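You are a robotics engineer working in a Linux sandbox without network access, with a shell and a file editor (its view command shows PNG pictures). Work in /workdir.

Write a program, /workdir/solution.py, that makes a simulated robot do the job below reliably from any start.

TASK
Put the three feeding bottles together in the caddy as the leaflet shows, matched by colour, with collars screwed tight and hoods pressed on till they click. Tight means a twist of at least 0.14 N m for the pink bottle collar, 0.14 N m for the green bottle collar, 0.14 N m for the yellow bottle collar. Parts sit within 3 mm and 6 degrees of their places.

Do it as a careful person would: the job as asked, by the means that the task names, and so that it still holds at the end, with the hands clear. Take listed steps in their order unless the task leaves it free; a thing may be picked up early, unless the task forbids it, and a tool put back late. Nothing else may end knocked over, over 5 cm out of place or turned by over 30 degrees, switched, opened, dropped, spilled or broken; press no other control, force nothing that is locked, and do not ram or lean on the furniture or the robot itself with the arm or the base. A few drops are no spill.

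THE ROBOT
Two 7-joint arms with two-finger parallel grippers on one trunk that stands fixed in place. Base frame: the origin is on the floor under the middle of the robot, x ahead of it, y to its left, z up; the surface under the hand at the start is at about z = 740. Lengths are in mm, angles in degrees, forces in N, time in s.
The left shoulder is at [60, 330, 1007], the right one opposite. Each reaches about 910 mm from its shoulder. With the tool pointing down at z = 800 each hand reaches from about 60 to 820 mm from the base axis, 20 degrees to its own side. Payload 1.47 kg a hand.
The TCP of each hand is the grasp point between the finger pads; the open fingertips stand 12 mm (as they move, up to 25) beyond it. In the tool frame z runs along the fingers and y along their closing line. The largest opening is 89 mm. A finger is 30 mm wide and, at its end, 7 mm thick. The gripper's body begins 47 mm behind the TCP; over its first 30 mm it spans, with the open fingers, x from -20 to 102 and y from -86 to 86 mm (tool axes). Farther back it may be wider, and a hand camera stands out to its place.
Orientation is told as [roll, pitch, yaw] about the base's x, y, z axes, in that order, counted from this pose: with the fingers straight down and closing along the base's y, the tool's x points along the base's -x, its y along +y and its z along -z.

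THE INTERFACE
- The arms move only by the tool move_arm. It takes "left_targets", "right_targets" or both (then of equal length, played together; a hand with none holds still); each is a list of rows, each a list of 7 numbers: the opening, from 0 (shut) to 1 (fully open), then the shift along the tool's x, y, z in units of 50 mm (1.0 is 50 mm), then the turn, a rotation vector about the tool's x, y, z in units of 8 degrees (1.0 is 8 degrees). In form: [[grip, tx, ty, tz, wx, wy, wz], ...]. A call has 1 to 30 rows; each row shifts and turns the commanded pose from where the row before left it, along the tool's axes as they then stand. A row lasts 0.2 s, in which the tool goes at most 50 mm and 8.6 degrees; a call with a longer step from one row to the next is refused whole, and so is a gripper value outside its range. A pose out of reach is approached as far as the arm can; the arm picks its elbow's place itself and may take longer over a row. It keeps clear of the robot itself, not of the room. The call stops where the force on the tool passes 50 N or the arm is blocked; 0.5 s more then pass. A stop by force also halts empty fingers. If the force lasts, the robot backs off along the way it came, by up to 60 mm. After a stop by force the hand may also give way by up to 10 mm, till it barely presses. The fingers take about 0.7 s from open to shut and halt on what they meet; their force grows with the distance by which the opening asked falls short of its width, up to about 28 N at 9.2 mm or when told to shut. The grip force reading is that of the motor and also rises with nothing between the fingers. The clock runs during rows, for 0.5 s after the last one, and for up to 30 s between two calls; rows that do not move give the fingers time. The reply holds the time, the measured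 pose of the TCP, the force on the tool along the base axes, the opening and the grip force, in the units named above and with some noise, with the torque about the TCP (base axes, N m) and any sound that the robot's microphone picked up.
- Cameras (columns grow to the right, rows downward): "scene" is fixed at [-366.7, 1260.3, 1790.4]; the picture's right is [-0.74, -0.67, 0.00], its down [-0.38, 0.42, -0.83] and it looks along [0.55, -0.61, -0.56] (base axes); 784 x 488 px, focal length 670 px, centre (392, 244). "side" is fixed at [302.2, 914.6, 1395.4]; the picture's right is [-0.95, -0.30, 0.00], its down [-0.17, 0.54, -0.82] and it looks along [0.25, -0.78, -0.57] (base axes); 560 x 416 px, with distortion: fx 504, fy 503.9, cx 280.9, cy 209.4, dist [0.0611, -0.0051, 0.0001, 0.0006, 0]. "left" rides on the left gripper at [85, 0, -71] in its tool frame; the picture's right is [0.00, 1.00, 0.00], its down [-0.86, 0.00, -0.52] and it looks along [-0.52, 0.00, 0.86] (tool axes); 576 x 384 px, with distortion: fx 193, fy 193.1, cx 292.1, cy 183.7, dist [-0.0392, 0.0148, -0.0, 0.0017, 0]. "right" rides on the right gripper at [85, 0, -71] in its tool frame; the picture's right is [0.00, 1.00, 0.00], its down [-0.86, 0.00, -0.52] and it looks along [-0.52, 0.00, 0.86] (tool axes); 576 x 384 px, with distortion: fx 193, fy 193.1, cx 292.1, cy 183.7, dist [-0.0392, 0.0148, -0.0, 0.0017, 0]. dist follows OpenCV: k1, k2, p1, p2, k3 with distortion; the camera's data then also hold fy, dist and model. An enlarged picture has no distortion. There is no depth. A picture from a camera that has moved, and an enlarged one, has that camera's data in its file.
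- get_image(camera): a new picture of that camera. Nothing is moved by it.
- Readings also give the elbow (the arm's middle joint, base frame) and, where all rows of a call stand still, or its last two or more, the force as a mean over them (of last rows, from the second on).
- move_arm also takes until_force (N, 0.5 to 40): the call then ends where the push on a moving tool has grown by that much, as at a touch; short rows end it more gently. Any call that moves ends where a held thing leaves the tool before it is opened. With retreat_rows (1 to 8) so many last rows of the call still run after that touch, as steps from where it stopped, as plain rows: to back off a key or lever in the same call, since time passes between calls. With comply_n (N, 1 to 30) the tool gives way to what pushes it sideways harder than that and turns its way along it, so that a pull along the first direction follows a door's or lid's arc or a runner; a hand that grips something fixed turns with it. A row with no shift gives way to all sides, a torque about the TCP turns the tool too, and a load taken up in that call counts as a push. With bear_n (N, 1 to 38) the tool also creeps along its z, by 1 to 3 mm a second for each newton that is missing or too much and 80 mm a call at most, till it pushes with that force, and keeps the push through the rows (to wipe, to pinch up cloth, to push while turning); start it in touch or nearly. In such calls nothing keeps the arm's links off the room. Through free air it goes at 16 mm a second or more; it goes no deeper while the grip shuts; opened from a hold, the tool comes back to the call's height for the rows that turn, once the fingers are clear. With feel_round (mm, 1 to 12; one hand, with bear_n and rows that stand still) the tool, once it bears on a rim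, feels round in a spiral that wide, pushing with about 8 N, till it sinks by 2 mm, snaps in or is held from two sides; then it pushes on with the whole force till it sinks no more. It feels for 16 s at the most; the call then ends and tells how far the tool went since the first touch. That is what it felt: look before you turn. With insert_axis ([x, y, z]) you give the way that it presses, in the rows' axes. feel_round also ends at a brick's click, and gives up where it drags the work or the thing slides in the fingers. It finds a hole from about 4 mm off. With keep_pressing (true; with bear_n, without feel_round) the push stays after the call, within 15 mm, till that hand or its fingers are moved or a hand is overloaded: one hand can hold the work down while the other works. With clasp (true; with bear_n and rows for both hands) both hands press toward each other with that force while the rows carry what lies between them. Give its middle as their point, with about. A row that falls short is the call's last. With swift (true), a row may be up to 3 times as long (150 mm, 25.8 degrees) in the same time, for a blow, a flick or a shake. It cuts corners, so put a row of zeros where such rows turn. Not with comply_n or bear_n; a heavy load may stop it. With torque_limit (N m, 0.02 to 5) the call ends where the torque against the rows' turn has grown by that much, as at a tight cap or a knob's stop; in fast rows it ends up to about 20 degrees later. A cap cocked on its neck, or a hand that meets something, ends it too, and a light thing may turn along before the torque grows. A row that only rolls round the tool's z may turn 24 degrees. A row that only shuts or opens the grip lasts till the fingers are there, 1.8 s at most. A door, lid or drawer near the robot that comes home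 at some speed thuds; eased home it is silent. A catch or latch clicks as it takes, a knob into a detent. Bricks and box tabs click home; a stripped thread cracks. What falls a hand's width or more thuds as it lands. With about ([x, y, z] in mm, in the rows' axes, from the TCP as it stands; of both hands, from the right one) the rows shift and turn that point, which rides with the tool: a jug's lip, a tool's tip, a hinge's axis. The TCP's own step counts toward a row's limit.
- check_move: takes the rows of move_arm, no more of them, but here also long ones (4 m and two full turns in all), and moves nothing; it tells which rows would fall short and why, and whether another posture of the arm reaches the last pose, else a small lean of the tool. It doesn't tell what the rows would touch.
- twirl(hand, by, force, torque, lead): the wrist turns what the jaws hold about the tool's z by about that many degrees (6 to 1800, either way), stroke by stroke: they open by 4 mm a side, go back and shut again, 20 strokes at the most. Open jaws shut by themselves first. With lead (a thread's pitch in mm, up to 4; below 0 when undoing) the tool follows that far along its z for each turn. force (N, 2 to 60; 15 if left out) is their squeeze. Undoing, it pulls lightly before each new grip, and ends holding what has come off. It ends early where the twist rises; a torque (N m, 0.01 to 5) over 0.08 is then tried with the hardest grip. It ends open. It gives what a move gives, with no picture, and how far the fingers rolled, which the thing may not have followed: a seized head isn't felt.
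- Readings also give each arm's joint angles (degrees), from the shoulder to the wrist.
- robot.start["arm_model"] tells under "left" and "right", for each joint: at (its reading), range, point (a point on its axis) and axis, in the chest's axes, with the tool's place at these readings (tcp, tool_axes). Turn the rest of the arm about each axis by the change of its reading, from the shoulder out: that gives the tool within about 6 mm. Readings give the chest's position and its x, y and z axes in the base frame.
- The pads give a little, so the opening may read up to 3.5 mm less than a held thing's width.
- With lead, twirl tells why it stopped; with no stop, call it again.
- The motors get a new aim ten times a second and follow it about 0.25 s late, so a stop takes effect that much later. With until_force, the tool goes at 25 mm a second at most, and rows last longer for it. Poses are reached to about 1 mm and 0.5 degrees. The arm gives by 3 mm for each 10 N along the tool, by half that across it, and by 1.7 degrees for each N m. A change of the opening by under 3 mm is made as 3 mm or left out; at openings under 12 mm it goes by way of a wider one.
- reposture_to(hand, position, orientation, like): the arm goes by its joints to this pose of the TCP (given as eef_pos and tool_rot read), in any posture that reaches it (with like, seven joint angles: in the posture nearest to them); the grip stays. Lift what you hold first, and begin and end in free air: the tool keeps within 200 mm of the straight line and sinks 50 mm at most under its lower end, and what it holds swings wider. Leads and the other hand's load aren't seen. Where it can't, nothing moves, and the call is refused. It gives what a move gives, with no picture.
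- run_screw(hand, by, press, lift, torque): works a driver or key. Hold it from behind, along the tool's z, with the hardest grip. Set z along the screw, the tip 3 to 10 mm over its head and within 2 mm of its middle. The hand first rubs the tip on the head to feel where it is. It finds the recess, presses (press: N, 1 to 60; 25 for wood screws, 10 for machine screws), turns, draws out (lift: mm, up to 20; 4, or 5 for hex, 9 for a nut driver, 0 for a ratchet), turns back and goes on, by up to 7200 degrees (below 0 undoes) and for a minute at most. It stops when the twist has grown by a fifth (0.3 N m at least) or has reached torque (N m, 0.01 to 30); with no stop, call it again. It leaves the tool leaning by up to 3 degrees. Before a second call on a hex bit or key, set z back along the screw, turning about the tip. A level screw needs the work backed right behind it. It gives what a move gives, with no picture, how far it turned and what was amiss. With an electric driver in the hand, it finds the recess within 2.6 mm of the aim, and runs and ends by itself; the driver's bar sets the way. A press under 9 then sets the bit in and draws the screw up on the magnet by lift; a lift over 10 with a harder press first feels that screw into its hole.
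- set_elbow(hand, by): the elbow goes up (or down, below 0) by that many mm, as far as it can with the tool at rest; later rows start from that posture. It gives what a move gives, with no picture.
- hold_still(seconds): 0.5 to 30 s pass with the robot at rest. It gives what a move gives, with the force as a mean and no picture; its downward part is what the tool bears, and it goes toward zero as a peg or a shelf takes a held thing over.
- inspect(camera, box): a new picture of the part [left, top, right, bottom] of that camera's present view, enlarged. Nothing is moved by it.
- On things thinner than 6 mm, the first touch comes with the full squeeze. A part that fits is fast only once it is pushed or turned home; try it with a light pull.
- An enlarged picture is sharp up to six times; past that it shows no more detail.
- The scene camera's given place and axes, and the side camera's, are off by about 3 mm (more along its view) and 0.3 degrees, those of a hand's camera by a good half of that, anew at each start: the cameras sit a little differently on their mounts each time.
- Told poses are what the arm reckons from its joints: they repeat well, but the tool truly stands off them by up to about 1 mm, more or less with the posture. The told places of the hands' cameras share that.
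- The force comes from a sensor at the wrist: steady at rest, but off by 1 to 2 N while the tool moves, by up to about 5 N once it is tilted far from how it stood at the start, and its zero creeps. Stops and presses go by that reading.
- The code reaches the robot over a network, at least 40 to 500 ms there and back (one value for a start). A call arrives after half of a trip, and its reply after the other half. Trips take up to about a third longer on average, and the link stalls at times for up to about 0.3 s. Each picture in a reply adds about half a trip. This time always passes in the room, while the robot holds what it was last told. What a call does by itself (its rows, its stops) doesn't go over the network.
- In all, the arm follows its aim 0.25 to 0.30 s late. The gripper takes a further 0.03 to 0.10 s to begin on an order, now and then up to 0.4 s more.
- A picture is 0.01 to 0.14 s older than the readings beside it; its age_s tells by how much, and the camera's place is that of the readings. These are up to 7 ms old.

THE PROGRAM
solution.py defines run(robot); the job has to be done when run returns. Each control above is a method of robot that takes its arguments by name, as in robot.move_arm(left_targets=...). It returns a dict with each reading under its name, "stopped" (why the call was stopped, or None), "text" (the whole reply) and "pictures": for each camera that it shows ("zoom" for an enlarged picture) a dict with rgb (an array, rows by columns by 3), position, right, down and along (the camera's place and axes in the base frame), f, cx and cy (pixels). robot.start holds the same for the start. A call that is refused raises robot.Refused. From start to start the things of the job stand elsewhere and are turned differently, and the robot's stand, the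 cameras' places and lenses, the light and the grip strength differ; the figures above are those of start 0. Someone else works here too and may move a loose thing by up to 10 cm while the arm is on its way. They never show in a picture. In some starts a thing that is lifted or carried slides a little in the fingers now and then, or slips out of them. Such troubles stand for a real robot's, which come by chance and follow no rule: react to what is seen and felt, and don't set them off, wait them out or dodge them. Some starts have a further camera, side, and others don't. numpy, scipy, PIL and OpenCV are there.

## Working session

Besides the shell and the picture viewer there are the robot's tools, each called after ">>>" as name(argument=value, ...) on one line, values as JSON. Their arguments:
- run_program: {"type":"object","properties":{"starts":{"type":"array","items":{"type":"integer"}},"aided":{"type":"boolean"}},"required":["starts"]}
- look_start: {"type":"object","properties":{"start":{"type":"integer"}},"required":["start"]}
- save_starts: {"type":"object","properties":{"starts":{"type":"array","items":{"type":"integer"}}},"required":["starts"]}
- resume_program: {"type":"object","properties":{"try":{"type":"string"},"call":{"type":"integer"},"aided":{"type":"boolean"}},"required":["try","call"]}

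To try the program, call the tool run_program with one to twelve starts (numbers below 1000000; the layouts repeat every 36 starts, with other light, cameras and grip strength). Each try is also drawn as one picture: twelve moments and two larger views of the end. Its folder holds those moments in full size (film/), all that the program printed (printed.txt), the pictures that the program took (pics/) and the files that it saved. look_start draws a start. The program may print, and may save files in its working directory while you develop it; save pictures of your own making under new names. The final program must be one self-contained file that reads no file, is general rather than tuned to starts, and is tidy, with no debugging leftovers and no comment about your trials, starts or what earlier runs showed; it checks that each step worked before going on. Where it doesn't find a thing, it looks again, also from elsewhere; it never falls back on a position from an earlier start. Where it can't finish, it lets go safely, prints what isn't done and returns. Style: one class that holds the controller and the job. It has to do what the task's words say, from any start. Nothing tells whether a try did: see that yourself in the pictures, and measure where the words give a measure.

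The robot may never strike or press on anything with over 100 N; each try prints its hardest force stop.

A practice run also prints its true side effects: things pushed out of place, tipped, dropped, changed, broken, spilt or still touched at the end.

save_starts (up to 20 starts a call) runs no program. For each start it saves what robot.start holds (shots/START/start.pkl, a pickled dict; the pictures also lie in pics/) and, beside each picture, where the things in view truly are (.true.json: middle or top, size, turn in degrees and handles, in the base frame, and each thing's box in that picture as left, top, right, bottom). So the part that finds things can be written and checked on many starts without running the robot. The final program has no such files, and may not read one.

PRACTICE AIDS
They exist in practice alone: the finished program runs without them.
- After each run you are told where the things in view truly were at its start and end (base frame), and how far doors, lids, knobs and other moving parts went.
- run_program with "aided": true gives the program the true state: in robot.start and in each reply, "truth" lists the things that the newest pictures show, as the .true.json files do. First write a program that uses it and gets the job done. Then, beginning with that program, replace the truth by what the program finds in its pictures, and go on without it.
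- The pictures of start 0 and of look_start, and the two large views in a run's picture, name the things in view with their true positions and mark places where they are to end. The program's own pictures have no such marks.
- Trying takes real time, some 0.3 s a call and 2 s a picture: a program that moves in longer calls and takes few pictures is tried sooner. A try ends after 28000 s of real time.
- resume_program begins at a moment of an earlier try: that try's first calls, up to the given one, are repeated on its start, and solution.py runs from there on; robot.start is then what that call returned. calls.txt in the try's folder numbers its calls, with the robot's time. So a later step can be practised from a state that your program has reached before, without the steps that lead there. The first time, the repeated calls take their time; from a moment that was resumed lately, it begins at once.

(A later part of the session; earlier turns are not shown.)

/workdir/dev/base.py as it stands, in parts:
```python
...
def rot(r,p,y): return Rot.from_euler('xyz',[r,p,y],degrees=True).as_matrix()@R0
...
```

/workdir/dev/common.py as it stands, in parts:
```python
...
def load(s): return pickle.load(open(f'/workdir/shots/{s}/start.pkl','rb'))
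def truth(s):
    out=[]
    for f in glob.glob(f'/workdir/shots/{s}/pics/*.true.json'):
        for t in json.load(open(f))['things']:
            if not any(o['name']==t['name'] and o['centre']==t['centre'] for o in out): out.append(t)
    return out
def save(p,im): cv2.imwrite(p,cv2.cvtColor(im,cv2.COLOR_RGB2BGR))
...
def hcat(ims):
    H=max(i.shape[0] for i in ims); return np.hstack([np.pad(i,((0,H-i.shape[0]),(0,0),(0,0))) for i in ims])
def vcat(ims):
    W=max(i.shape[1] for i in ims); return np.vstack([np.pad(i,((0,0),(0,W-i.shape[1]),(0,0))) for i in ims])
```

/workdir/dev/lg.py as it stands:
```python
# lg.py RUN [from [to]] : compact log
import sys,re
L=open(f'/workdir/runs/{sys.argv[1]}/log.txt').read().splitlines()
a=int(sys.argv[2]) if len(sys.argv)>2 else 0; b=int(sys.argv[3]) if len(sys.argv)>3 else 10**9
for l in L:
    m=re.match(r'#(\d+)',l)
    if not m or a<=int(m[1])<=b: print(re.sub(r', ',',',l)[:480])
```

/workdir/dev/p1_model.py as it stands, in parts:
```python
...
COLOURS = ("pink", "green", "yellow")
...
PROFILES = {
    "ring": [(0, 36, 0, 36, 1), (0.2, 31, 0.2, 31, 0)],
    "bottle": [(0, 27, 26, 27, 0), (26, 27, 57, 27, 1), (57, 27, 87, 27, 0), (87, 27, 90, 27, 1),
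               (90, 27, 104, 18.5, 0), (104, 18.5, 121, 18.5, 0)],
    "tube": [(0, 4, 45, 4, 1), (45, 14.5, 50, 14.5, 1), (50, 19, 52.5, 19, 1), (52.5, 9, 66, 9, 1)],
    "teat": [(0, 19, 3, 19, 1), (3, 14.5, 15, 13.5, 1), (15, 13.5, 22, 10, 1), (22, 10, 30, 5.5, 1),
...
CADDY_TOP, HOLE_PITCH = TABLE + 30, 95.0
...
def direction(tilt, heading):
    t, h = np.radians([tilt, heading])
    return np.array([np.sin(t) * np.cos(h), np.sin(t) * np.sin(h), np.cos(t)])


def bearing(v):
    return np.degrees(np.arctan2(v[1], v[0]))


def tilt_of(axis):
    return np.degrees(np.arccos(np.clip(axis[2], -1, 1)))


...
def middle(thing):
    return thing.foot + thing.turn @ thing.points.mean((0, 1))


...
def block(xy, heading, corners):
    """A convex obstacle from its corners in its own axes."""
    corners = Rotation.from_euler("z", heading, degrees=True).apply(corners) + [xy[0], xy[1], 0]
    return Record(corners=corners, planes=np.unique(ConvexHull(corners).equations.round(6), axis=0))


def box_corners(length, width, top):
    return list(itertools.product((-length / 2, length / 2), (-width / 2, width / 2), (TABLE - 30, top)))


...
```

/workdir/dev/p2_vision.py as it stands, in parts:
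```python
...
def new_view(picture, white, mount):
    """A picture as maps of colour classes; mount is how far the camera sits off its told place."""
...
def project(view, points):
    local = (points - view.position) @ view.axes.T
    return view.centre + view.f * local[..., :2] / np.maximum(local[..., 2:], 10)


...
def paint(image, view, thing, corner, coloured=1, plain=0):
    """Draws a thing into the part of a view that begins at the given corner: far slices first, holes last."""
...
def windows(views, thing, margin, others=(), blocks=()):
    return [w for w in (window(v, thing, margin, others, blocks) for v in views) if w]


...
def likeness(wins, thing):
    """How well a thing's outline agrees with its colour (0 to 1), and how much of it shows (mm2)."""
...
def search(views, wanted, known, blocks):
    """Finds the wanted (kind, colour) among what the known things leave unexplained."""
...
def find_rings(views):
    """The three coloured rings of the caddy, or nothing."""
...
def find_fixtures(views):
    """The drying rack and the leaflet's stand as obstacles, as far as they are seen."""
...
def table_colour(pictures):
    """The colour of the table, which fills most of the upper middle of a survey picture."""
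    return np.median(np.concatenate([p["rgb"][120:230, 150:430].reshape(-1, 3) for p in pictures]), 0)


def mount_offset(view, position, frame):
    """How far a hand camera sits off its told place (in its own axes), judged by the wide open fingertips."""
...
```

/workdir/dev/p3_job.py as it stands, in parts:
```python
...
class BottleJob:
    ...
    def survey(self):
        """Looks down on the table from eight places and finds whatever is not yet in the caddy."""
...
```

```bash
cd /workdir && cat dev/plans.py; echo ------; cat dev/e3.py; echo -----; cat dev/kin.py | head -60; python dev/lg.py 016_start1 | head -150
```

```text
# offline planner check on true layouts
import sys,time; sys.path.insert(0,'/workdir/dev'); sys.path.insert(0,'/workdir')
from common import *
import solution as S; from solution import *
LY={3:180,22:180,31:-90}
class R:
    Refused=KeyError
    def __init__(s,st): s.start=st
    def check_move(s,**k): return {'text':'ok'}
def world(s):
    st=load(s); j=BottleJob(R(st)); LOG.job=j
    white={h:table_colour([st['pictures'][h]]) for h in SIDES}
    for t in truth(s):
        n=t['name']
        if 'caddy' in n: j.things+=[altered(new_thing('ring',c,np.array(t['centre'])+(i-1)*95*direction(90,t['yaw'])),slot=c) for i,c in enumerate(COLOURS)]
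        elif 'leaf' not in n:
            k,c=('tube','blue') if 'tube' in n else ('teat','yellow') if n=='teat' else (n.split()[-1],n.split()[0])
            th=new_thing(k,c,t['centre'],*((73,LY[s]) if t['tilt']>45 else (0,0)))
            th.foot[:2]-=th.turn[:2,2]*33; j.things.append(th)
    return j
if __name__=='__main__':
  for s in map(int,sys.argv[1:]):
    j=world(s); t0=time.time(); line=f'{s}: '
    for kind in STEPS:
        slots=list(COLOURS); line+=kind[:3]+' '
        while slots:
            try: p=j.plan(kind,slots)
            except RuntimeError as e: line+='FAIL '; break
            line+=f'{p.hand[0]}{p.tilt}/{p.cost:.0f} '
            p.part.foot=j.seat(kind,p.slot); p.part.turn=np.eye(3); p.part.slot=p.slot; slots.remove(p.slot); j.pose[p.hand]=j.place_pose(p)
            if kind=='collar':
                h,t,a,b=j.work_pose(p.part,SCREW_GRIP,120); line+=f'({h[0]}{t},{a-b:.0f}) '; p.part.foot[2]-=6
    print(line,round(time.time()-t0))
------
def experiment(j):
    hand = "right"
    j.opening[hand] = 62
    tr = tell(j, "pink feeding", "caddy")
    from_truth(j, tr)
    c = [u for u in tr if "pink bottle collar" in u["name"]][0]["centre"]
    foot = np.array([c[0] + 0.3, c[1], 855.0]); base = np.array([foot[0], foot[1], 746.0])

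    def at(roll, give=np.zeros(3)):
        return shifted(grip_pose(hand, foot, UP, SCREW_GRIP, roll, 0), give)
    roll = j.pose[hand][5]
    j.move(hand, at(roll), at(60))
    roll = 60
    for fz, limits, step in ((0, (0.08,), 7), (15, (0.28, 0.36), 2), (30, (0.4, 0.5, 0.6), 2), (30, (0.08, 0.13, 0.2, 0.3, 0.13), -4), (30, (0.13,), 4)):
        for limit in limits:
            j.move(hand, at(roll)); j.settle(hand); j.move(hand, at(roll))
            zero = j.free_reading(hand)
            give, force = np.zeros(3), np.zeros(3)
            if fz:
                j.fingers(hand, 0)
                for k in range(2):
                    give += np.append(force[:2] * GIVE_SIDEWAYS, (force[2] - fz) * GIVE_DOWN)
                    j.move(hand, *[at(roll, give)] * 3)
                    force, torque = j.wrench(hand, zero, foot)
            way = [at(roll - step * k, give) for k in range(1, 9)]
            stop = j.call(hand, j.rows(hand, way), torque_limit=limit)
            force, torque = j.wrench(hand, zero, foot)
            turned = roll - j.measured(hand)[5]
            note("COND", fz, limit, step, "turned", turned, force, torque, (stop or "")[:18])
            j.pose[hand] = way[-1] if not stop else j.measured(hand)
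            roll = j.measured(hand)[5]
            j.move(hand, at(roll))
            j.fingers(hand, 62)
            if step < 0 or limit in (0.6, 0.13): tell(j, "pink feeding", "pink bottle collar")
-----
import numpy as np
from scipy.spatial.transform import Rotation as Rot
def fk(m,q,chest=(0,0,1007.)):
    R=np.eye(3); t=np.zeros(3); pts=[]; axs=[]
    for p,a,q0,qi in zip(m['point'],m['axis'],m['at'],q):
        p=np.array(p); a=np.array(a); a=a/np.linalg.norm(a)
        pts.append(R@p+t+chest); axs.append(R@a)
        Ri=Rot.from_rotvec(a*np.radians(qi-q0)).as_matrix()
        t=t+R@(p-Ri@p); R=R@Ri
    return R@np.array(m['tcp'])+t+chest, R@np.array(m['tool_axes']).T, np.array(pts), np.array(axs)
#11 mount left [-0.4,-0.5,-1.4] 0.89
#21 mount right [1.5,0.6,-2.4] 0.90
#22 rack 0.68 [698.0,-172.0,0.0] 0
#22 leaf 0.56 [862.0,-14.0,0.0] 0
#22 rings 0.71 [578.0,42.0,0.0] 96.00
#22 SURVEY t 40.80 15 of 15 []
#23 check left 0 4.68 every row is in reach
#23 PLAN bottle pink left 0 4.68 [709.1,354.6,740.0] [0.0,-0.0,-12.8] [0.0,-0.0,-35.9]
#25   review bottle pink [709.4,356.0,740.0] 0.70 399 ERR [0.4,0.0,0.5] 0
#28   grasp bottle pink [709.5,355.9,740.0] 0.76 637 ERR [0.5,-0.1,0.5] 0
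#29 width 53.60 27.30 [0.6,0.1,0.5]
#32   held bottle dz 0.35 0.74 633 o 53.60 ERR [0.4,-0.8,-0.1] 0
#32   target ring pink [588.7,-50.9,770.0] 0.86 799 ERR [-0.2,-0.4,0.0] 0
#37   held bottle dz 0.17 0.76 627 o 53.60 ERR [0.1,-0.2,0.1] 0
#38 touch True [0.2,0.2,-0.2] [-0.1,-0.1,0.4]
#41   placed bottle pink [588.8,-50.9,746.0] 0.73 396 ERR [-0.2,-0.9,0.5] 0
#42 check left 8 5.64 every row is in reach
#42 PLAN bottle green left 8 5.64 [713.6,166.0,740.0] [8.0,0.1,0.9] [7.0,-3.9,-29.1]
#44   review hood green [601.6,285.8,740.0] 0.00 0 ERR [-0.4,-2.2,0.0] 0
#44   review bottle green [713.1,167.2,740.0] 0.73 520 ERR [0.1,-0.8,0.5] 0
#47   grasp bottle green [713.7,167.1,740.0] 0.72 461 ERR [0.7,-0.9,0.5] 0
#48 width 53.60 27.40 [0.2,-0.8,0.5]
#51   held bottle dz 0.15 0.73 455 o 53.60 ERR [-0.2,-0.1,-0.4] 0
#51   target ring green [578.4,43.6,770.0] 0.88 723 ERR [-0.6,-0.4,0.0] 0
#56   held bottle dz -0.24 0.74 446 o 53.60 ERR [-0.2,-0.5,0.3] 0
#57 touch True [0.2,-0.8,0.1] [0.2,-0.2,-0.2]
#60   placed bottle green [578.7,42.8,746.0] 0.72 291 ERR [-0.3,-1.2,0.5] 0
#61 check left 8 6.18 every row is in reach
#61 PLAN bottle yellow left 8 6.18 [742.1,269.5,740.0] [8.0,-0.7,-5.1] [7.5,-2.8,-20.9]
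#63   review bottle yellow [742.7,270.7,740.0] 0.73 529 ERR [0.7,-0.3,0.5] 0
#66   grasp bottle yellow [742.6,270.1,740.0] 0.75 460 ERR [0.6,-0.9,0.5] 0
#68 width 53.60 27.70 [-0.4,-0.7,-2.1]
#71   held bottle dz -0.61 0.75 465 o 53.60 ERR [-0.2,-1.1,0.1] 0
#71   target ring yellow [568.7,137.8,770.0] 0.87 752 ERR [-0.4,-0.6,0.0] 0
#74   held bottle dz 0.08 0.74 455 o 53.60 ERR [-0.4,-1.0,-0.4] 0
#75 touch True [-0.5,0.7,0.0] [-0.2,-0.6,0.7]
#78   placed bottle yellow [568.5,138.5,746.0] 0.74 301 ERR [-0.5,-0.5,0.5] 0
#79 check left 0 0.00 every row is in reach
#79 PLAN tube yellow left 0 0.00 [455.0,64.1,740.0] [0.0,-0.0,-33.9] [0.0,-0.0,-20.7]
#81   review tube blue [455.4,63.5,740.0] 0.93 1140 ERR [-0.6,-0.5,0.2] 0
#84   grasp tube blue [455.1,63.9,740.0] 0.92 1139 ERR [-0.9,-0.1,0.2] 0
#85 width 17.80 27.50 [0.3,1.0,-0.2]
#88   held tube dz -1.27 0.73 774 o 17.80 ERR [0.1,0.6,-0.2] 0
#88   target bottle yellow [569.2,138.5,746.0] 0.73 541 ERR [0.2,-0.5,0.5] 0
#93   held tube dz -1.35 0.65 818 o 17.80 ERR [0.2,-0.8,-0.4] 0
#94 touch True [-0.6,-1.1,-0.3] [0.3,-0.1,0.7]
#97   placed tube blue [568.6,138.0,817.0] 0.94 971 ERR [-0.4,0.0,0.2] 0
#98 check left 8 5.35 every row is in reach
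#98 PLAN tube green left 8 5.35 [690.9,88.2,740.0] [7.5,-2.9,-21.0] [7.0,-3.9,-28.9]
#100   review tube blue [691.3,88.4,740.0] 0.91 1154 ERR [0.3,-0.6,0.2] 0
#103   grasp tube blue [691.3,88.7,740.0] 0.92 1149 ERR [0.3,-0.3,0.2] 0
#104 width 17.80 27.80 [-0.8,0.5,-0.7]
#107   held tube dz -0.09 0.83 752 o 17.80 ERR [-0.5,-1.1,-0.2] 0
#107   target bottle green [578.8,42.7,746.0] 0.71 421 ERR [-0.2,-1.3,0.5] 0
#112   held tube dz 0.01 0.81 776 o 17.80 ERR [0.4,-1.1,0.4] 0
#113 touch True [-0.3,-0.3,0.3] [0.5,-0.6,0.2]
#116   placed tube blue [578.2,42.8,817.0] 0.94 1006 ERR [0.2,-0.2,0.2] 0
#117 check right 22 12.61 every row is in reach
#117 PLAN tube pink right 22 12.61 [775.6,-127.3,740.0] [21.2,6.0,15.8] [19.5,10.3,27.8]
#120   review tube blue [776.4,-125.5,740.0] 0.93 1163 ERR [0.4,0.5,0.2] 0
#123   grasp tube blue [775.9,-125.2,740.0] 0.95 1178 ERR [-0.1,0.8,0.2] 0
#125 width 17.80 28.40 [-1.3,1.6,-0.7]
#128   held tube dz -2.68 0.94 703 o 17.80 ERR [-0.8,0.1,0.4] 0
#128   target bottle pink [588.8,-50.7,746.0] 0.68 415 ERR [-0.2,-0.7,0.5] 0
#131   held tube dz 1.81 0.86 800 o 17.80 ERR [0.1,0.6,-3.0] 0
#132 touch True [0.1,0.5,-2.6] [0.0,1.4,1.0]
#135   placed tube blue [589.1,-50.2,817.0] 0.94 1066 ERR [0.1,0.8,0.2] 0
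#136 check right 0 0.00 every row is in reach
#136 PLAN teat green right 0 0.00 [564.3,-197.4,740.0] [0.0,0.0,14.7] [0.0,0.0,35.7]
#138   review teat yellow [565.5,-196.2,740.0] 0.83 991 ERR [0.5,0.8,0.0] 0
#141   grasp teat yellow [566.1,-196.1,740.0] 0.90 1018 ERR [1.1,0.9,0.0] 0
#142 width 25.20 8.10 [0.5,0.0,0.1]
#143    >> ['stopped in row 2 (right hand): the held thing left the tool; the commanded pose is now the measured one']
#143 LOST teat foot [566.3,-196.0,805.8] from [565.6,-196.1,770.7] t 223.30
#143 PRINT Setback: a part has slipped out of the fingers
#166 SURVEY t 261.00 9 of 9 []
#167 check right 0 0.00 every row is in reach
#167 PLAN teat green right 0 0.00 [564.1,-198.2,740.0] [0.0,0.0,14.7] [0.0,0.0,35.7]
#169   review teat yellow [565.6,-197.3,740.0] 0.84 989 ERR [0.6,-0.3,0.0] 0
#172   grasp teat yellow [566.2,-196.0,740.0] 0.90 1020 ERR [1.2,1.0,0.0] 0
#174 width 25.50 4.20 [0.4,1.7,0.8]
#175    >> ['stopped in row 3 (right hand): the held thing left the tool; the commanded pose is now the measured one']
#175 LOST teat foot [565.1,-195.4,826.9] from [566.2,-196.0,770.8] t 277.20
#175 PRINT Setback: a part has slipped out of the fingers
#197 SURVEY t 309.60 9 of 9 []
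#198 check right 0 0.00 every row is in reach
#198 PLAN teat green right 0 0.00 [564.2,-198.3,740.0] [0.0,0.0,14.6] [0.0,0.0,35.7]
#200   review teat yellow [565.0,-197.4,740.0] 0.84 991 ERR [-0.0,-0.4,0.0] 0
#203   grasp teat yellow [565.9,-197.3,740.0] 0.90 1027 ERR [0.9,-0.3,0.0] 0
#204 width 25.90 3.00 [0.6,-0.0,-0.1]
#207   held teat dz 0.73 0.85 912 o 25.90 ERR [0.6,0.2,0.3] 0
#207   target tube blue [578.2,43.1,817.0] 0.92 723 ERR [0.2,0.1,0.2] 0
#212   held teat dz 0.42 0.84 918 o 25.90 ERR [1.1,0.7,0.8] 0
#213 touch True [0.5,1.3,-0.3] [-0.1,0.8,0.2]
#216   placed teat yellow [577.9,43.8,869.5] 0.94 977 ERR [-0.1,-0.2,0.5] 0
#217 check right 8 4.00 every row is in reach
#217 PLAN teat pink right 8 4.00 [729.1,-386.8,740.0] [8.0,-0.7,-4.9] [7.1,3.7,27.8]
#219   review teat yellow [730.8,-386.4,740.0] 0.86 988 ERR [0.8,-1.4,0.0] 0
#222   grasp teat yellow [654.8,-319.2,740.0] 0.00 0 ERR [-128.2,85.8,0.0] 0
#222 PRINT Setback: a teat is not where it was
#244 SURVEY t 381.20 8 of 8 []
#245 check right 15 10.40 every row is in reach
#245 PLAN teat pink right 15 10.40 [782.0,-406.4,740.0] [14.9,-1.6,-6.0] [13.3,7.0,27.8]
#247   review teat yellow [784.4,-405.4,740.0] 0.88 982 ERR [1.4,-0.4,0.0] 0
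#250   grasp teat yellow [784.0,-405.2,740.0] 0.92 930 ERR [1.0,-0.2,0.0] 0
#252 width 24.80 2.60 [0.2,0.6,-1.1]
#255   held teat dz 0.95 0.86 850 o 24.80 ERR [1.1,0.5,-1.0] 0
#255   target tube blue [589.0,-50.8,817.0] 0.94 837 ERR [-0.0,0.2,0.2] 0
#258   held teat dz 1.23 0.83 876 o 24.80 ERR [0.6,0.3,-0.3] 0
#259 touch True [0.6,0.3,-1.0] [-0.1,0.8,0.2]
#262   placed teat yellow [588.8,-51.1,869.5] 0.93 926 ERR [-0.2,-0.1,0.5] 0
#263 check left 22 14.85 every row is in reach
#263 PLAN teat yellow left 22 14.85 [756.7,12.0,740.0] [20.0,-9.1,-24.5] [20.6,-7.7,-20.6]
#266   review teat yellow [757.1,13.6,740.0] 0.90 985 ERR [0.1,-0.4,0.0] 0
#269   grasp teat yellow [757.4,13.6,740.0] 0.92 885 ERR [0.4,-0.4,0.0] 0
#270 width 25.50 3.40 [-0.7,-0.2,-0.4]
#273   held teat dz 0.54 0.85 845 o 25.50 ERR [0.1,-0.4,-0.5] 0
#273   target tube blue [568.7,138.0,817.0] 0.95 1111 ERR [-0.3,-0.0,0.2] 0
#278   held teat dz 0.44 0.83 828 o 25.50 ERR [-0.3,-0.2,-0.1] 0
#279 touch True [0.5,0.3,9.7] [0.2,0.1,-0.2]
#282   placed teat yellow [567.8,138.3,869.5] 0.94 924 ERR [-0.2,0.3,0.5] 0
#283 check right 0 0.00 every row is in reach
#283 PLAN collar green right 0 0.00 [502.6,-396.8,740.0] [0.0,-0.0,-8.6] [0.0,0.0,35.7]
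#286   review collar green [503.3,-396.4,740.0] 0.89 1487 ERR [0.3,-0.4,-0.0] 0
#289   grasp collar green [504.8,-395.0,740.0] 0.85 1463 ERR [1.8,1.0,-0.0] 0
#291 width 50.70 27.70 [1.3,2.1,-0.3]
#294   held collar dz 0.29 0.77 1465 o 50.70 ERR [0.1,2.9,-1.1] 0
#294   target bottle green [579.4,44.5,746.0] 0.71 558 ERR [0.4,0.5,0.5] 0
#299   held collar dz 0.82 0.85 1463 o 50.70 ERR [0.4,1.4,0.1] 0
#300 touch True [-0.2,-0.6,8.8] [-0.2,0.7,-0.4]
#303 touch True [1.8,-0.7,9.5] [-0.3,0.7,-0.2]
#306 touch True [0.6,1.8,6.1] [-0.2,0.7,-0.3]
#309 touch True [0.0,1.1,0.2] [0.4,0.9,-1.0]
#312   placed collar green [578.5,45.2,861.0] 0.92 740 ERR [0.5,1.2,0.0] 0
#312 screw right 0 185.79 -114.21
#314   work collar green [578.7,45.4,861.0] 0.92 748 ERR [0.7,1.4,0.0] 0
#319 stroke 44.80 0.00
#320    turn 0.00 [-1.3,-2.4,14.1] 0.01 [0.0,0.0,-10.0] -0.38
#321    turn 75.00 [-2.5,-1.5,12.2] 0.04 [-0.3,-0.6,-9.2] -0.46
#322    turn 150.00 [-2.5,-0.3,13.0] 0.03 [-0.9,-1.0,-9.8] -0.53
#323    turn 225.00 [-1.6,0.7,12.8] 0.01 [-1.6,-1.0,-9.8] -1.41
#324    turn 300.00 [1.0,1.4,11.4] 0.01 [-2.0,-0.9,-9.9] -1.68
#331 stroke 44.80 300.00
#332    turn 300.00 [-0.9,-1.9,14.6] -0.00 [0.0,0.0,-10.0] 0.82
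#333    turn 375.00 [-2.0,-0.6,12.7] 0.01 [-0.2,-0.5,-8.8] 0.74
#334    turn 450.00 [-1.5,0.3,13.2] 0.00 [-0.7,-0.6,-9.0] 0.37
#335    turn 525.00 [-1.3,0.8,13.6] 0.01 [-1.1,-0.5,-8.9] 0.09
#336    turn 600.00 [-0.1,0.5,11.7] 0.00 [-1.4,-0.3,-8.4] 0.32
#343 stroke 44.80 600.00
#344    turn 600.00 [-2.3,-2.0,12.3] 0.03 [0.0,0.0,-10.0] -0.88
```

```bash
cd /workdir && cat > dev/v.py <<'EOF'
import sys,time; sys.path.insert(0,'/workdir/dev')
from common import *
exec(open('/workdir/dev/p1_model.py').read()+open('/workdir/dev/p2_vision.py').read())
np.set_printoptions(suppress=True,precision=1)
WANT=[(k,c) for k in ('bottle','collar','hood') for c in COLOURS]+[('tube','blue'),('teat','yellow')]*3
def note(*a): pass
RESTLOG=[]
def note_rest(results, free_score, free):
    t = results[0][1]
    RESTLOG.append((t.kind, t.colour, [(round(float(a), 2), int(tilt_of(b.turn[:, 2]))) for a, b in results], round(float(free_score), 2), int(tilt_of(free.turn[:, 2])), np.round(middle(free) - middle(t)).tolist()))
def tkey(t):
    n=t['name']
    return ('tube','blue') if 'tube' in n else ('teat','yellow') if n=='teat' else (n.split()[-1],n.split()[0])
def trues(s):
    out=[]
    for t in truth(s%36):
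        if 'caddy' in t['name']:
            for i,c in enumerate(COLOURS): out.append((('ring',c),np.array(t['centre'])+(i-1)*95*direction(90,t['yaw']),0))
        elif 'leaf' not in t['name']: out.append((tkey(t),np.array(t['centre']),t['tilt']))
    return out
def centre(t): return t.foot+t.turn[:,2]*PROFILES[t.kind][-1 if t.kind!='collar' else 1][2]/2
def getviews(s,tag='wide',mount=None):
    S,T=pickle.load(open(f'/workdir/runs/014_start{s}/survey.pkl','rb'))
    white={h:table_colour([c for hh,tg,c,*_ in S if hh==h and tg=='wide']) for h in ('left','right')}
    V=[]
    for h,tg,c,p,r,j in S:
        if tg==tag:
            v=new_view(c,white[h],np.zeros(3) if mount is None else mount[h]); v.hand=h; v.rgb=c['rgb']; v.tcp=p; v.rot=r; V.append(v)
    return V,white
from base import rot
def mounts(s): return {v.hand:mount_offset(v,np.array(v.tcp),rot(*v.rot))[0] for v in getviews(s,'finger')[0]}
STARTS=[39,58,31,41,70,47,27,55,35,18]
if __name__=='__main__':
  for s in map(int,sys.argv[1:]):
    V,white=getviews(s,mount=mounts(s)); t0=time.time(); RESTLOG.clear()
    B=find_fixtures(V); RG=find_rings(V); t1=time.time()
    B2=B+[block(np.mean([r.foot for r in RG],0),bearing(RG[2].foot-RG[0].foot),box_corners(272,82,CADDY_TOP))]
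    F=search(V,WANT,RG,B2); print(s,len(F),'time',round(t1-t0,1),round(time.time()-t1,1))
    TT=trues(s); K={}
    for t in F+RG:
        e,tl=min((((centre(t)-p)[:2],tl) for k,p,tl in TT if k==(t.kind,t.colour)),key=lambda a:np.linalg.norm(a[0]))
        sc=likeness(windows(V,t,8,F+RG,B2),t)[0]
        K.setdefault(t.kind,[]).append((sc,np.linalg.norm(e)))
        if abs(tl-tilt_of(t.turn[:,2]))>5 or tl>3: print('      tilt',t.kind,t.colour,tl,round(tilt_of(t.turn[:,2])),e,t.foot)
    print('   ',*[f'{k} {min(a for a,b in v):.2f} {max(b for a,b in v):.1f} |' for k,v in sorted(K.items())])
    for r in RESTLOG:
        if r[3]>max(a for a,b in r[2])+0.04 or max(a for a,b in r[2][1:])>r[2][0][0]-0.1: print('     ',r)
EOF
(python dev/v.py 39 58 31 41 70 > tmp/v1.txt 2>&1 &) ; python dev/v.py 47 27 55 35 18; sleep 5; cat tmp/v1.txt
```

```text
47 15 time 1.7 12.2
    bottle 0.73 2.2 | collar 0.00 438.7 | hood 0.66 583.9 | ring 0.36 2.8 | teat 0.83 1.6 | tube 0.82 2.0 |
      ('collar', 'green', [(0.81, 0), (0.54, 89), (0.73, 180)], 0.79, 6, [0.0, -1.0, -1.0])
27 15 time 1.3 12.3
    bottle 0.76 0.6 | collar 0.79 1.3 | hood 0.85 1.4 | ring 0.65 1.9 | teat 0.84 1.8 | tube 0.85 1.6 |
      ('bottle', 'yellow', [(0.65, 0), (0.35, 90)], 0.83, 1, [0.0, -0.0, -0.0])
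55 15 time 1.5 12.1
      tilt hood green 0 90 [-1.3  1.8] [641.6 180.6 765.8]
    bottle 0.70 1.4 | collar 0.75 0.9 | hood 0.76 2.2 | ring 0.39 1.3 | teat 0.81 0.5 | tube 0.79 1.4 |
      ('collar', 'green', [(0.82, 0), (0.47, 89), (0.74, 180)], 0.81, 8, [-0.0, -1.0, -1.0])
      ('collar', 'pink', [(0.8, 0), (0.55, 89), (0.71, 180)], 0.78, 4, [0.0, -1.0, -1.0])
      ('collar', 'yellow', [(0.78, 0), (0.51, 89), (0.7, 180)], 0.76, 4, [0.0, -1.0, -1.0])
      ('hood', 'green', [(0.72, 0), (0.76, 89), (0.71, 180)], 0.84, 80, [4.0, 10.0, -16.0])
35 15 time 1.6 13.2
    bottle 0.72 1.9 | collar 0.76 0.5 | hood 0.88 1.0 | ring 0.52 1.8 | teat 0.84 1.1 | tube 0.83 1.0 |
      ('hood', 'pink', [(0.86, 0), (0.82, 89), (0.81, 180)], 0.91, 1, [-0.0, -1.0, 0.0])
      ('collar', 'pink', [(0.81, 0), (0.48, 89), (0.74, 180)], 0.78, 1, [-0.0, 0.0, 0.0])
      ('collar', 'yellow', [(0.78, 0), (0.49, 89), (0.76, 180)], 0.77, 3, [0.0, 0.0, 1.0])
18 15 time 1.4 18.1
    bottle 0.70 1.2 | collar 0.74 1.4 | hood 0.88 1.2 | ring 0.37 2.2 | teat 0.83 1.9 | tube 0.86 1.5 |
      ('collar', 'green', [(0.83, 0), (0.63, 89), (0.8, 180)], 0.84, 6, [-1.0, 0.0, 2.0])
      ('collar', 'pink', [(0.8, 0), (0.63, 90), (0.78, 180)], 0.78, 1, [0.0, -0.0, 1.0])
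      ('collar', 'yellow', [(0.77, 0), (0.59, 89), (0.76, 180)], 0.75, 8, [0.0, 1.0, 3.0])
39 15 time 1.6 13.8
      tilt tube blue 73 73 [-0.8  1.2] [ 724.7 -176.7  743.8]
    bottle 0.78 1.9 | collar 0.77 1.0 | hood 0.87 1.8 | ring 0.70 1.8 | teat 0.86 1.3 | tube 0.81 1.5 |
      ('collar', 'pink', [(0.82, 0), (0.48, 89), (0.75, 180)], 0.79, 0, [0.0, -0.0, -0.0])
      ('collar', 'yellow', [(0.8, 0), (0.51, 89), (0.76, 180)], 0.77, 2, [0.0, -0.0, 1.0])
      ('tube', 'blue', [(0.81, 73), (0.81, 73)], 0.85, 71, [1.0, -0.0, -2.0])
58 15 time 1.4 18.7
      tilt tube blue 73 73 [-0.8  1.6] [ 525.8 -145.1  743.8]
    bottle 0.74 1.6 | collar 0.79 1.1 | hood 0.88 1.4 | ring 0.58 0.8 | teat 0.83 1.0 | tube 0.78 1.8 |
      ('collar', 'pink', [(0.83, 0), (0.59, 89), (0.74, 180)], 0.8, 5, [-0.0, -1.0, -0.0])
      ('collar', 'yellow', [(0.82, 0), (0.57, 89), (0.73, 180)], 0.79, 2, [-0.0, -0.0, -0.0])
      ('bottle', 'pink', [(0.68, 0), (0.33, 89)], 0.78, 0, [0.0, -1.0, 1.0])
      ('tube', 'blue', [(0.58, 73), (0.78, 73)], 0.85, 73, [4.0, 4.0, -3.0])
31 15 time 1.4 12.7
      tilt tube blue 0 73 [  6.  -17.3] [699.6  74.6 743.8]
    bottle 0.78 2.1 | collar 0.77 1.5 | hood 0.86 2.5 | ring 0.49 1.8 | teat 0.86 1.7 | tube 0.62 18.3 |
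      ('tube', 'blue', [(0.82, 0), (0.48, 73)], 0.88, 1, [0.0, 1.0, -0.0])
      ('collar', 'pink', [(0.81, 0), (0.52, 89), (0.76, 180)], 0.78, 0, [0.0, 1.0, 0.0])
      ('tube', 'blue', [(0.8, 0), (0.0, 73)], 0.91, 3, [-2.0, 1.0, 6.0])
      ('collar', 'yellow', [(0.8, 0), (0.5, 89), (0.77, 180)], 0.79, 3, [0.0, 1.0, 2.0])
      ('tube', 'blue', [(0.61, 72), (0.62, 73)], 0.66, 90, [2.0, 1.0, -1.0])
41 15 time 1.3 11.1
    bottle 0.72 0.8 | collar 0.74 1.9 | hood 0.84 1.9 | ring 0.42 1.7 | teat 0.80 1.4 | tube 0.80 2.6 |
      ('tube', 'blue', [(0.85, 0), (0.45, 73)], 0.9, 3, [-1.0, 1.0, 3.0])
      ('collar', 'pink', [(0.78, 0), (0.46, 89), (0.69, 180)], 0.77, 2, [-0.0, -0.0, -3.0])
      ('collar', 'yellow', [(0.77, 0), (0.49, 89), (0.69, 180)], 0.76, 2, [1.0, 0.0, -3.0])
      ('bottle', 'yellow', [(0.68, 0), (0.3, 90)], 0.75, 1, [2.0, 0.0, -3.0])
70 15 time 1.4 13.4
      tilt tube blue 8 0 [ 0.2 -1.9] [ 640.2 -113.9  740. ]
    bottle 0.70 2.0 | collar 0.79 1.8 | hood 0.87 1.1 | ring 0.51 0.8 | teat 0.86 1.8 | tube 0.76 1.9 |
      ('collar', 'pink', [(0.84, 0), (0.52, 89), (0.77, 180)], 0.83, 1, [0.0, -0.0, 1.0])
      ('collar', 'green', [(0.84, 0), (0.53, 89), (0.76, 180)], 0.82, 3, [-0.0, 0.0, 1.0])
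      ('collar', 'yellow', [(0.82, 0), (0.55, 89), (0.75, 180)], 0.78, 0, [1.0, 0.0, 1.0])
      ('tube', 'blue', [(0.79, 0), (0.37, 73)], 0.86, 11, [-1.0, 3.0, 7.0])
      ('bottle', 'yellow', [(0.78, 0), (0.32, 89)], 0.83, 1, [0.0, -1.0, 3.0])
      ('bottle', 'pink', [(0.68, 0), (0.34, 89)], 0.73, 1, [-2.0, -1.0, 3.0])
```

```bash
cd /workdir && cat > /tmp/a.py <<'EOF'
import sys; sys.path.insert(0,'/workdir/dev')
exec(open('/workdir/dev/v.py').read().split("if __name__")[0])
def show(V,things,centre_,path,half=70):
    ims=[]
    for v in V:
        p=project(v,np.array(centre_,float)); sc=(np.array(centre_)-v.position)@v.axes[2]/v.f; h=half/sc
        if not(0<p[0]<576 and 0<p[1]<384): continue
        Z=220/(2*h); M=np.array([[Z,0,-(p[0]-h)*Z],[0,Z,-(p[1]-h)*Z]])
        im=cv2.warpAffine(v.rgb,M,(220,220),flags=cv2.INTER_CUBIC)
        z=Record(**{**vars(v),'f':v.f*Z,'centre':(v.centre-(p-h))*Z})
        for t in things:
            m=paint(np.zeros((220,220),np.uint8),z,t,0); c,_=cv2.findContours(m,cv2.RETR_LIST,cv2.CHAIN_APPROX_NONE); cv2.drawContours(im,c,-1,(255,255,255),1)
        ims.append(im)
    return hcat(ims)
if __name__=='__main__':
  rows=[]
  for s,key in ((47,None),(55,('hood','green')),(31,('tube','blue'))):
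    V,white=getviews(s,mount=mounts(s)); B=find_fixtures(V); RG=find_rings(V)
    B2=B+[block(np.mean([r.foot for r in RG],0),bearing(RG[2].foot-RG[0].foot),box_corners(272,82,CADDY_TOP))]
    F=search(V,WANT,RG,B2); TT=trues(s)
    for k,p,tl in TT:
        if k[0]=='ring': continue
        c=[t for t in F if (t.kind,t.colour)==k]; t=min(c,key=lambda t:np.linalg.norm((centre(t)-p)[:2]))
        if np.linalg.norm((centre(t)-p)[:2])>5 or abs(tl-tilt_of(t.turn[:,2]))>15:
            print(s,k,p,tl,centre(t)); rows.append(show(V,F,p,''))
  save('/workdir/tmp/m.png',vcat(rows))
EOF
cp /tmp/a.py dev/show.py; python /tmp/a.py
```

```text
47 ('hood', 'pink') [808. 478. 765.] 0 [642.4 -81.9 765. ]
47 ('collar', 'yellow') [475. -68. 750.] 0 [535.4 366.5 750. ]
55 ('hood', 'green') [649. 203. 765.] 0 [647.7 204.8 765.8]
31 ('tube', 'blue') [714.  13. 753.] 73 [706.   43.7 753.5]
```

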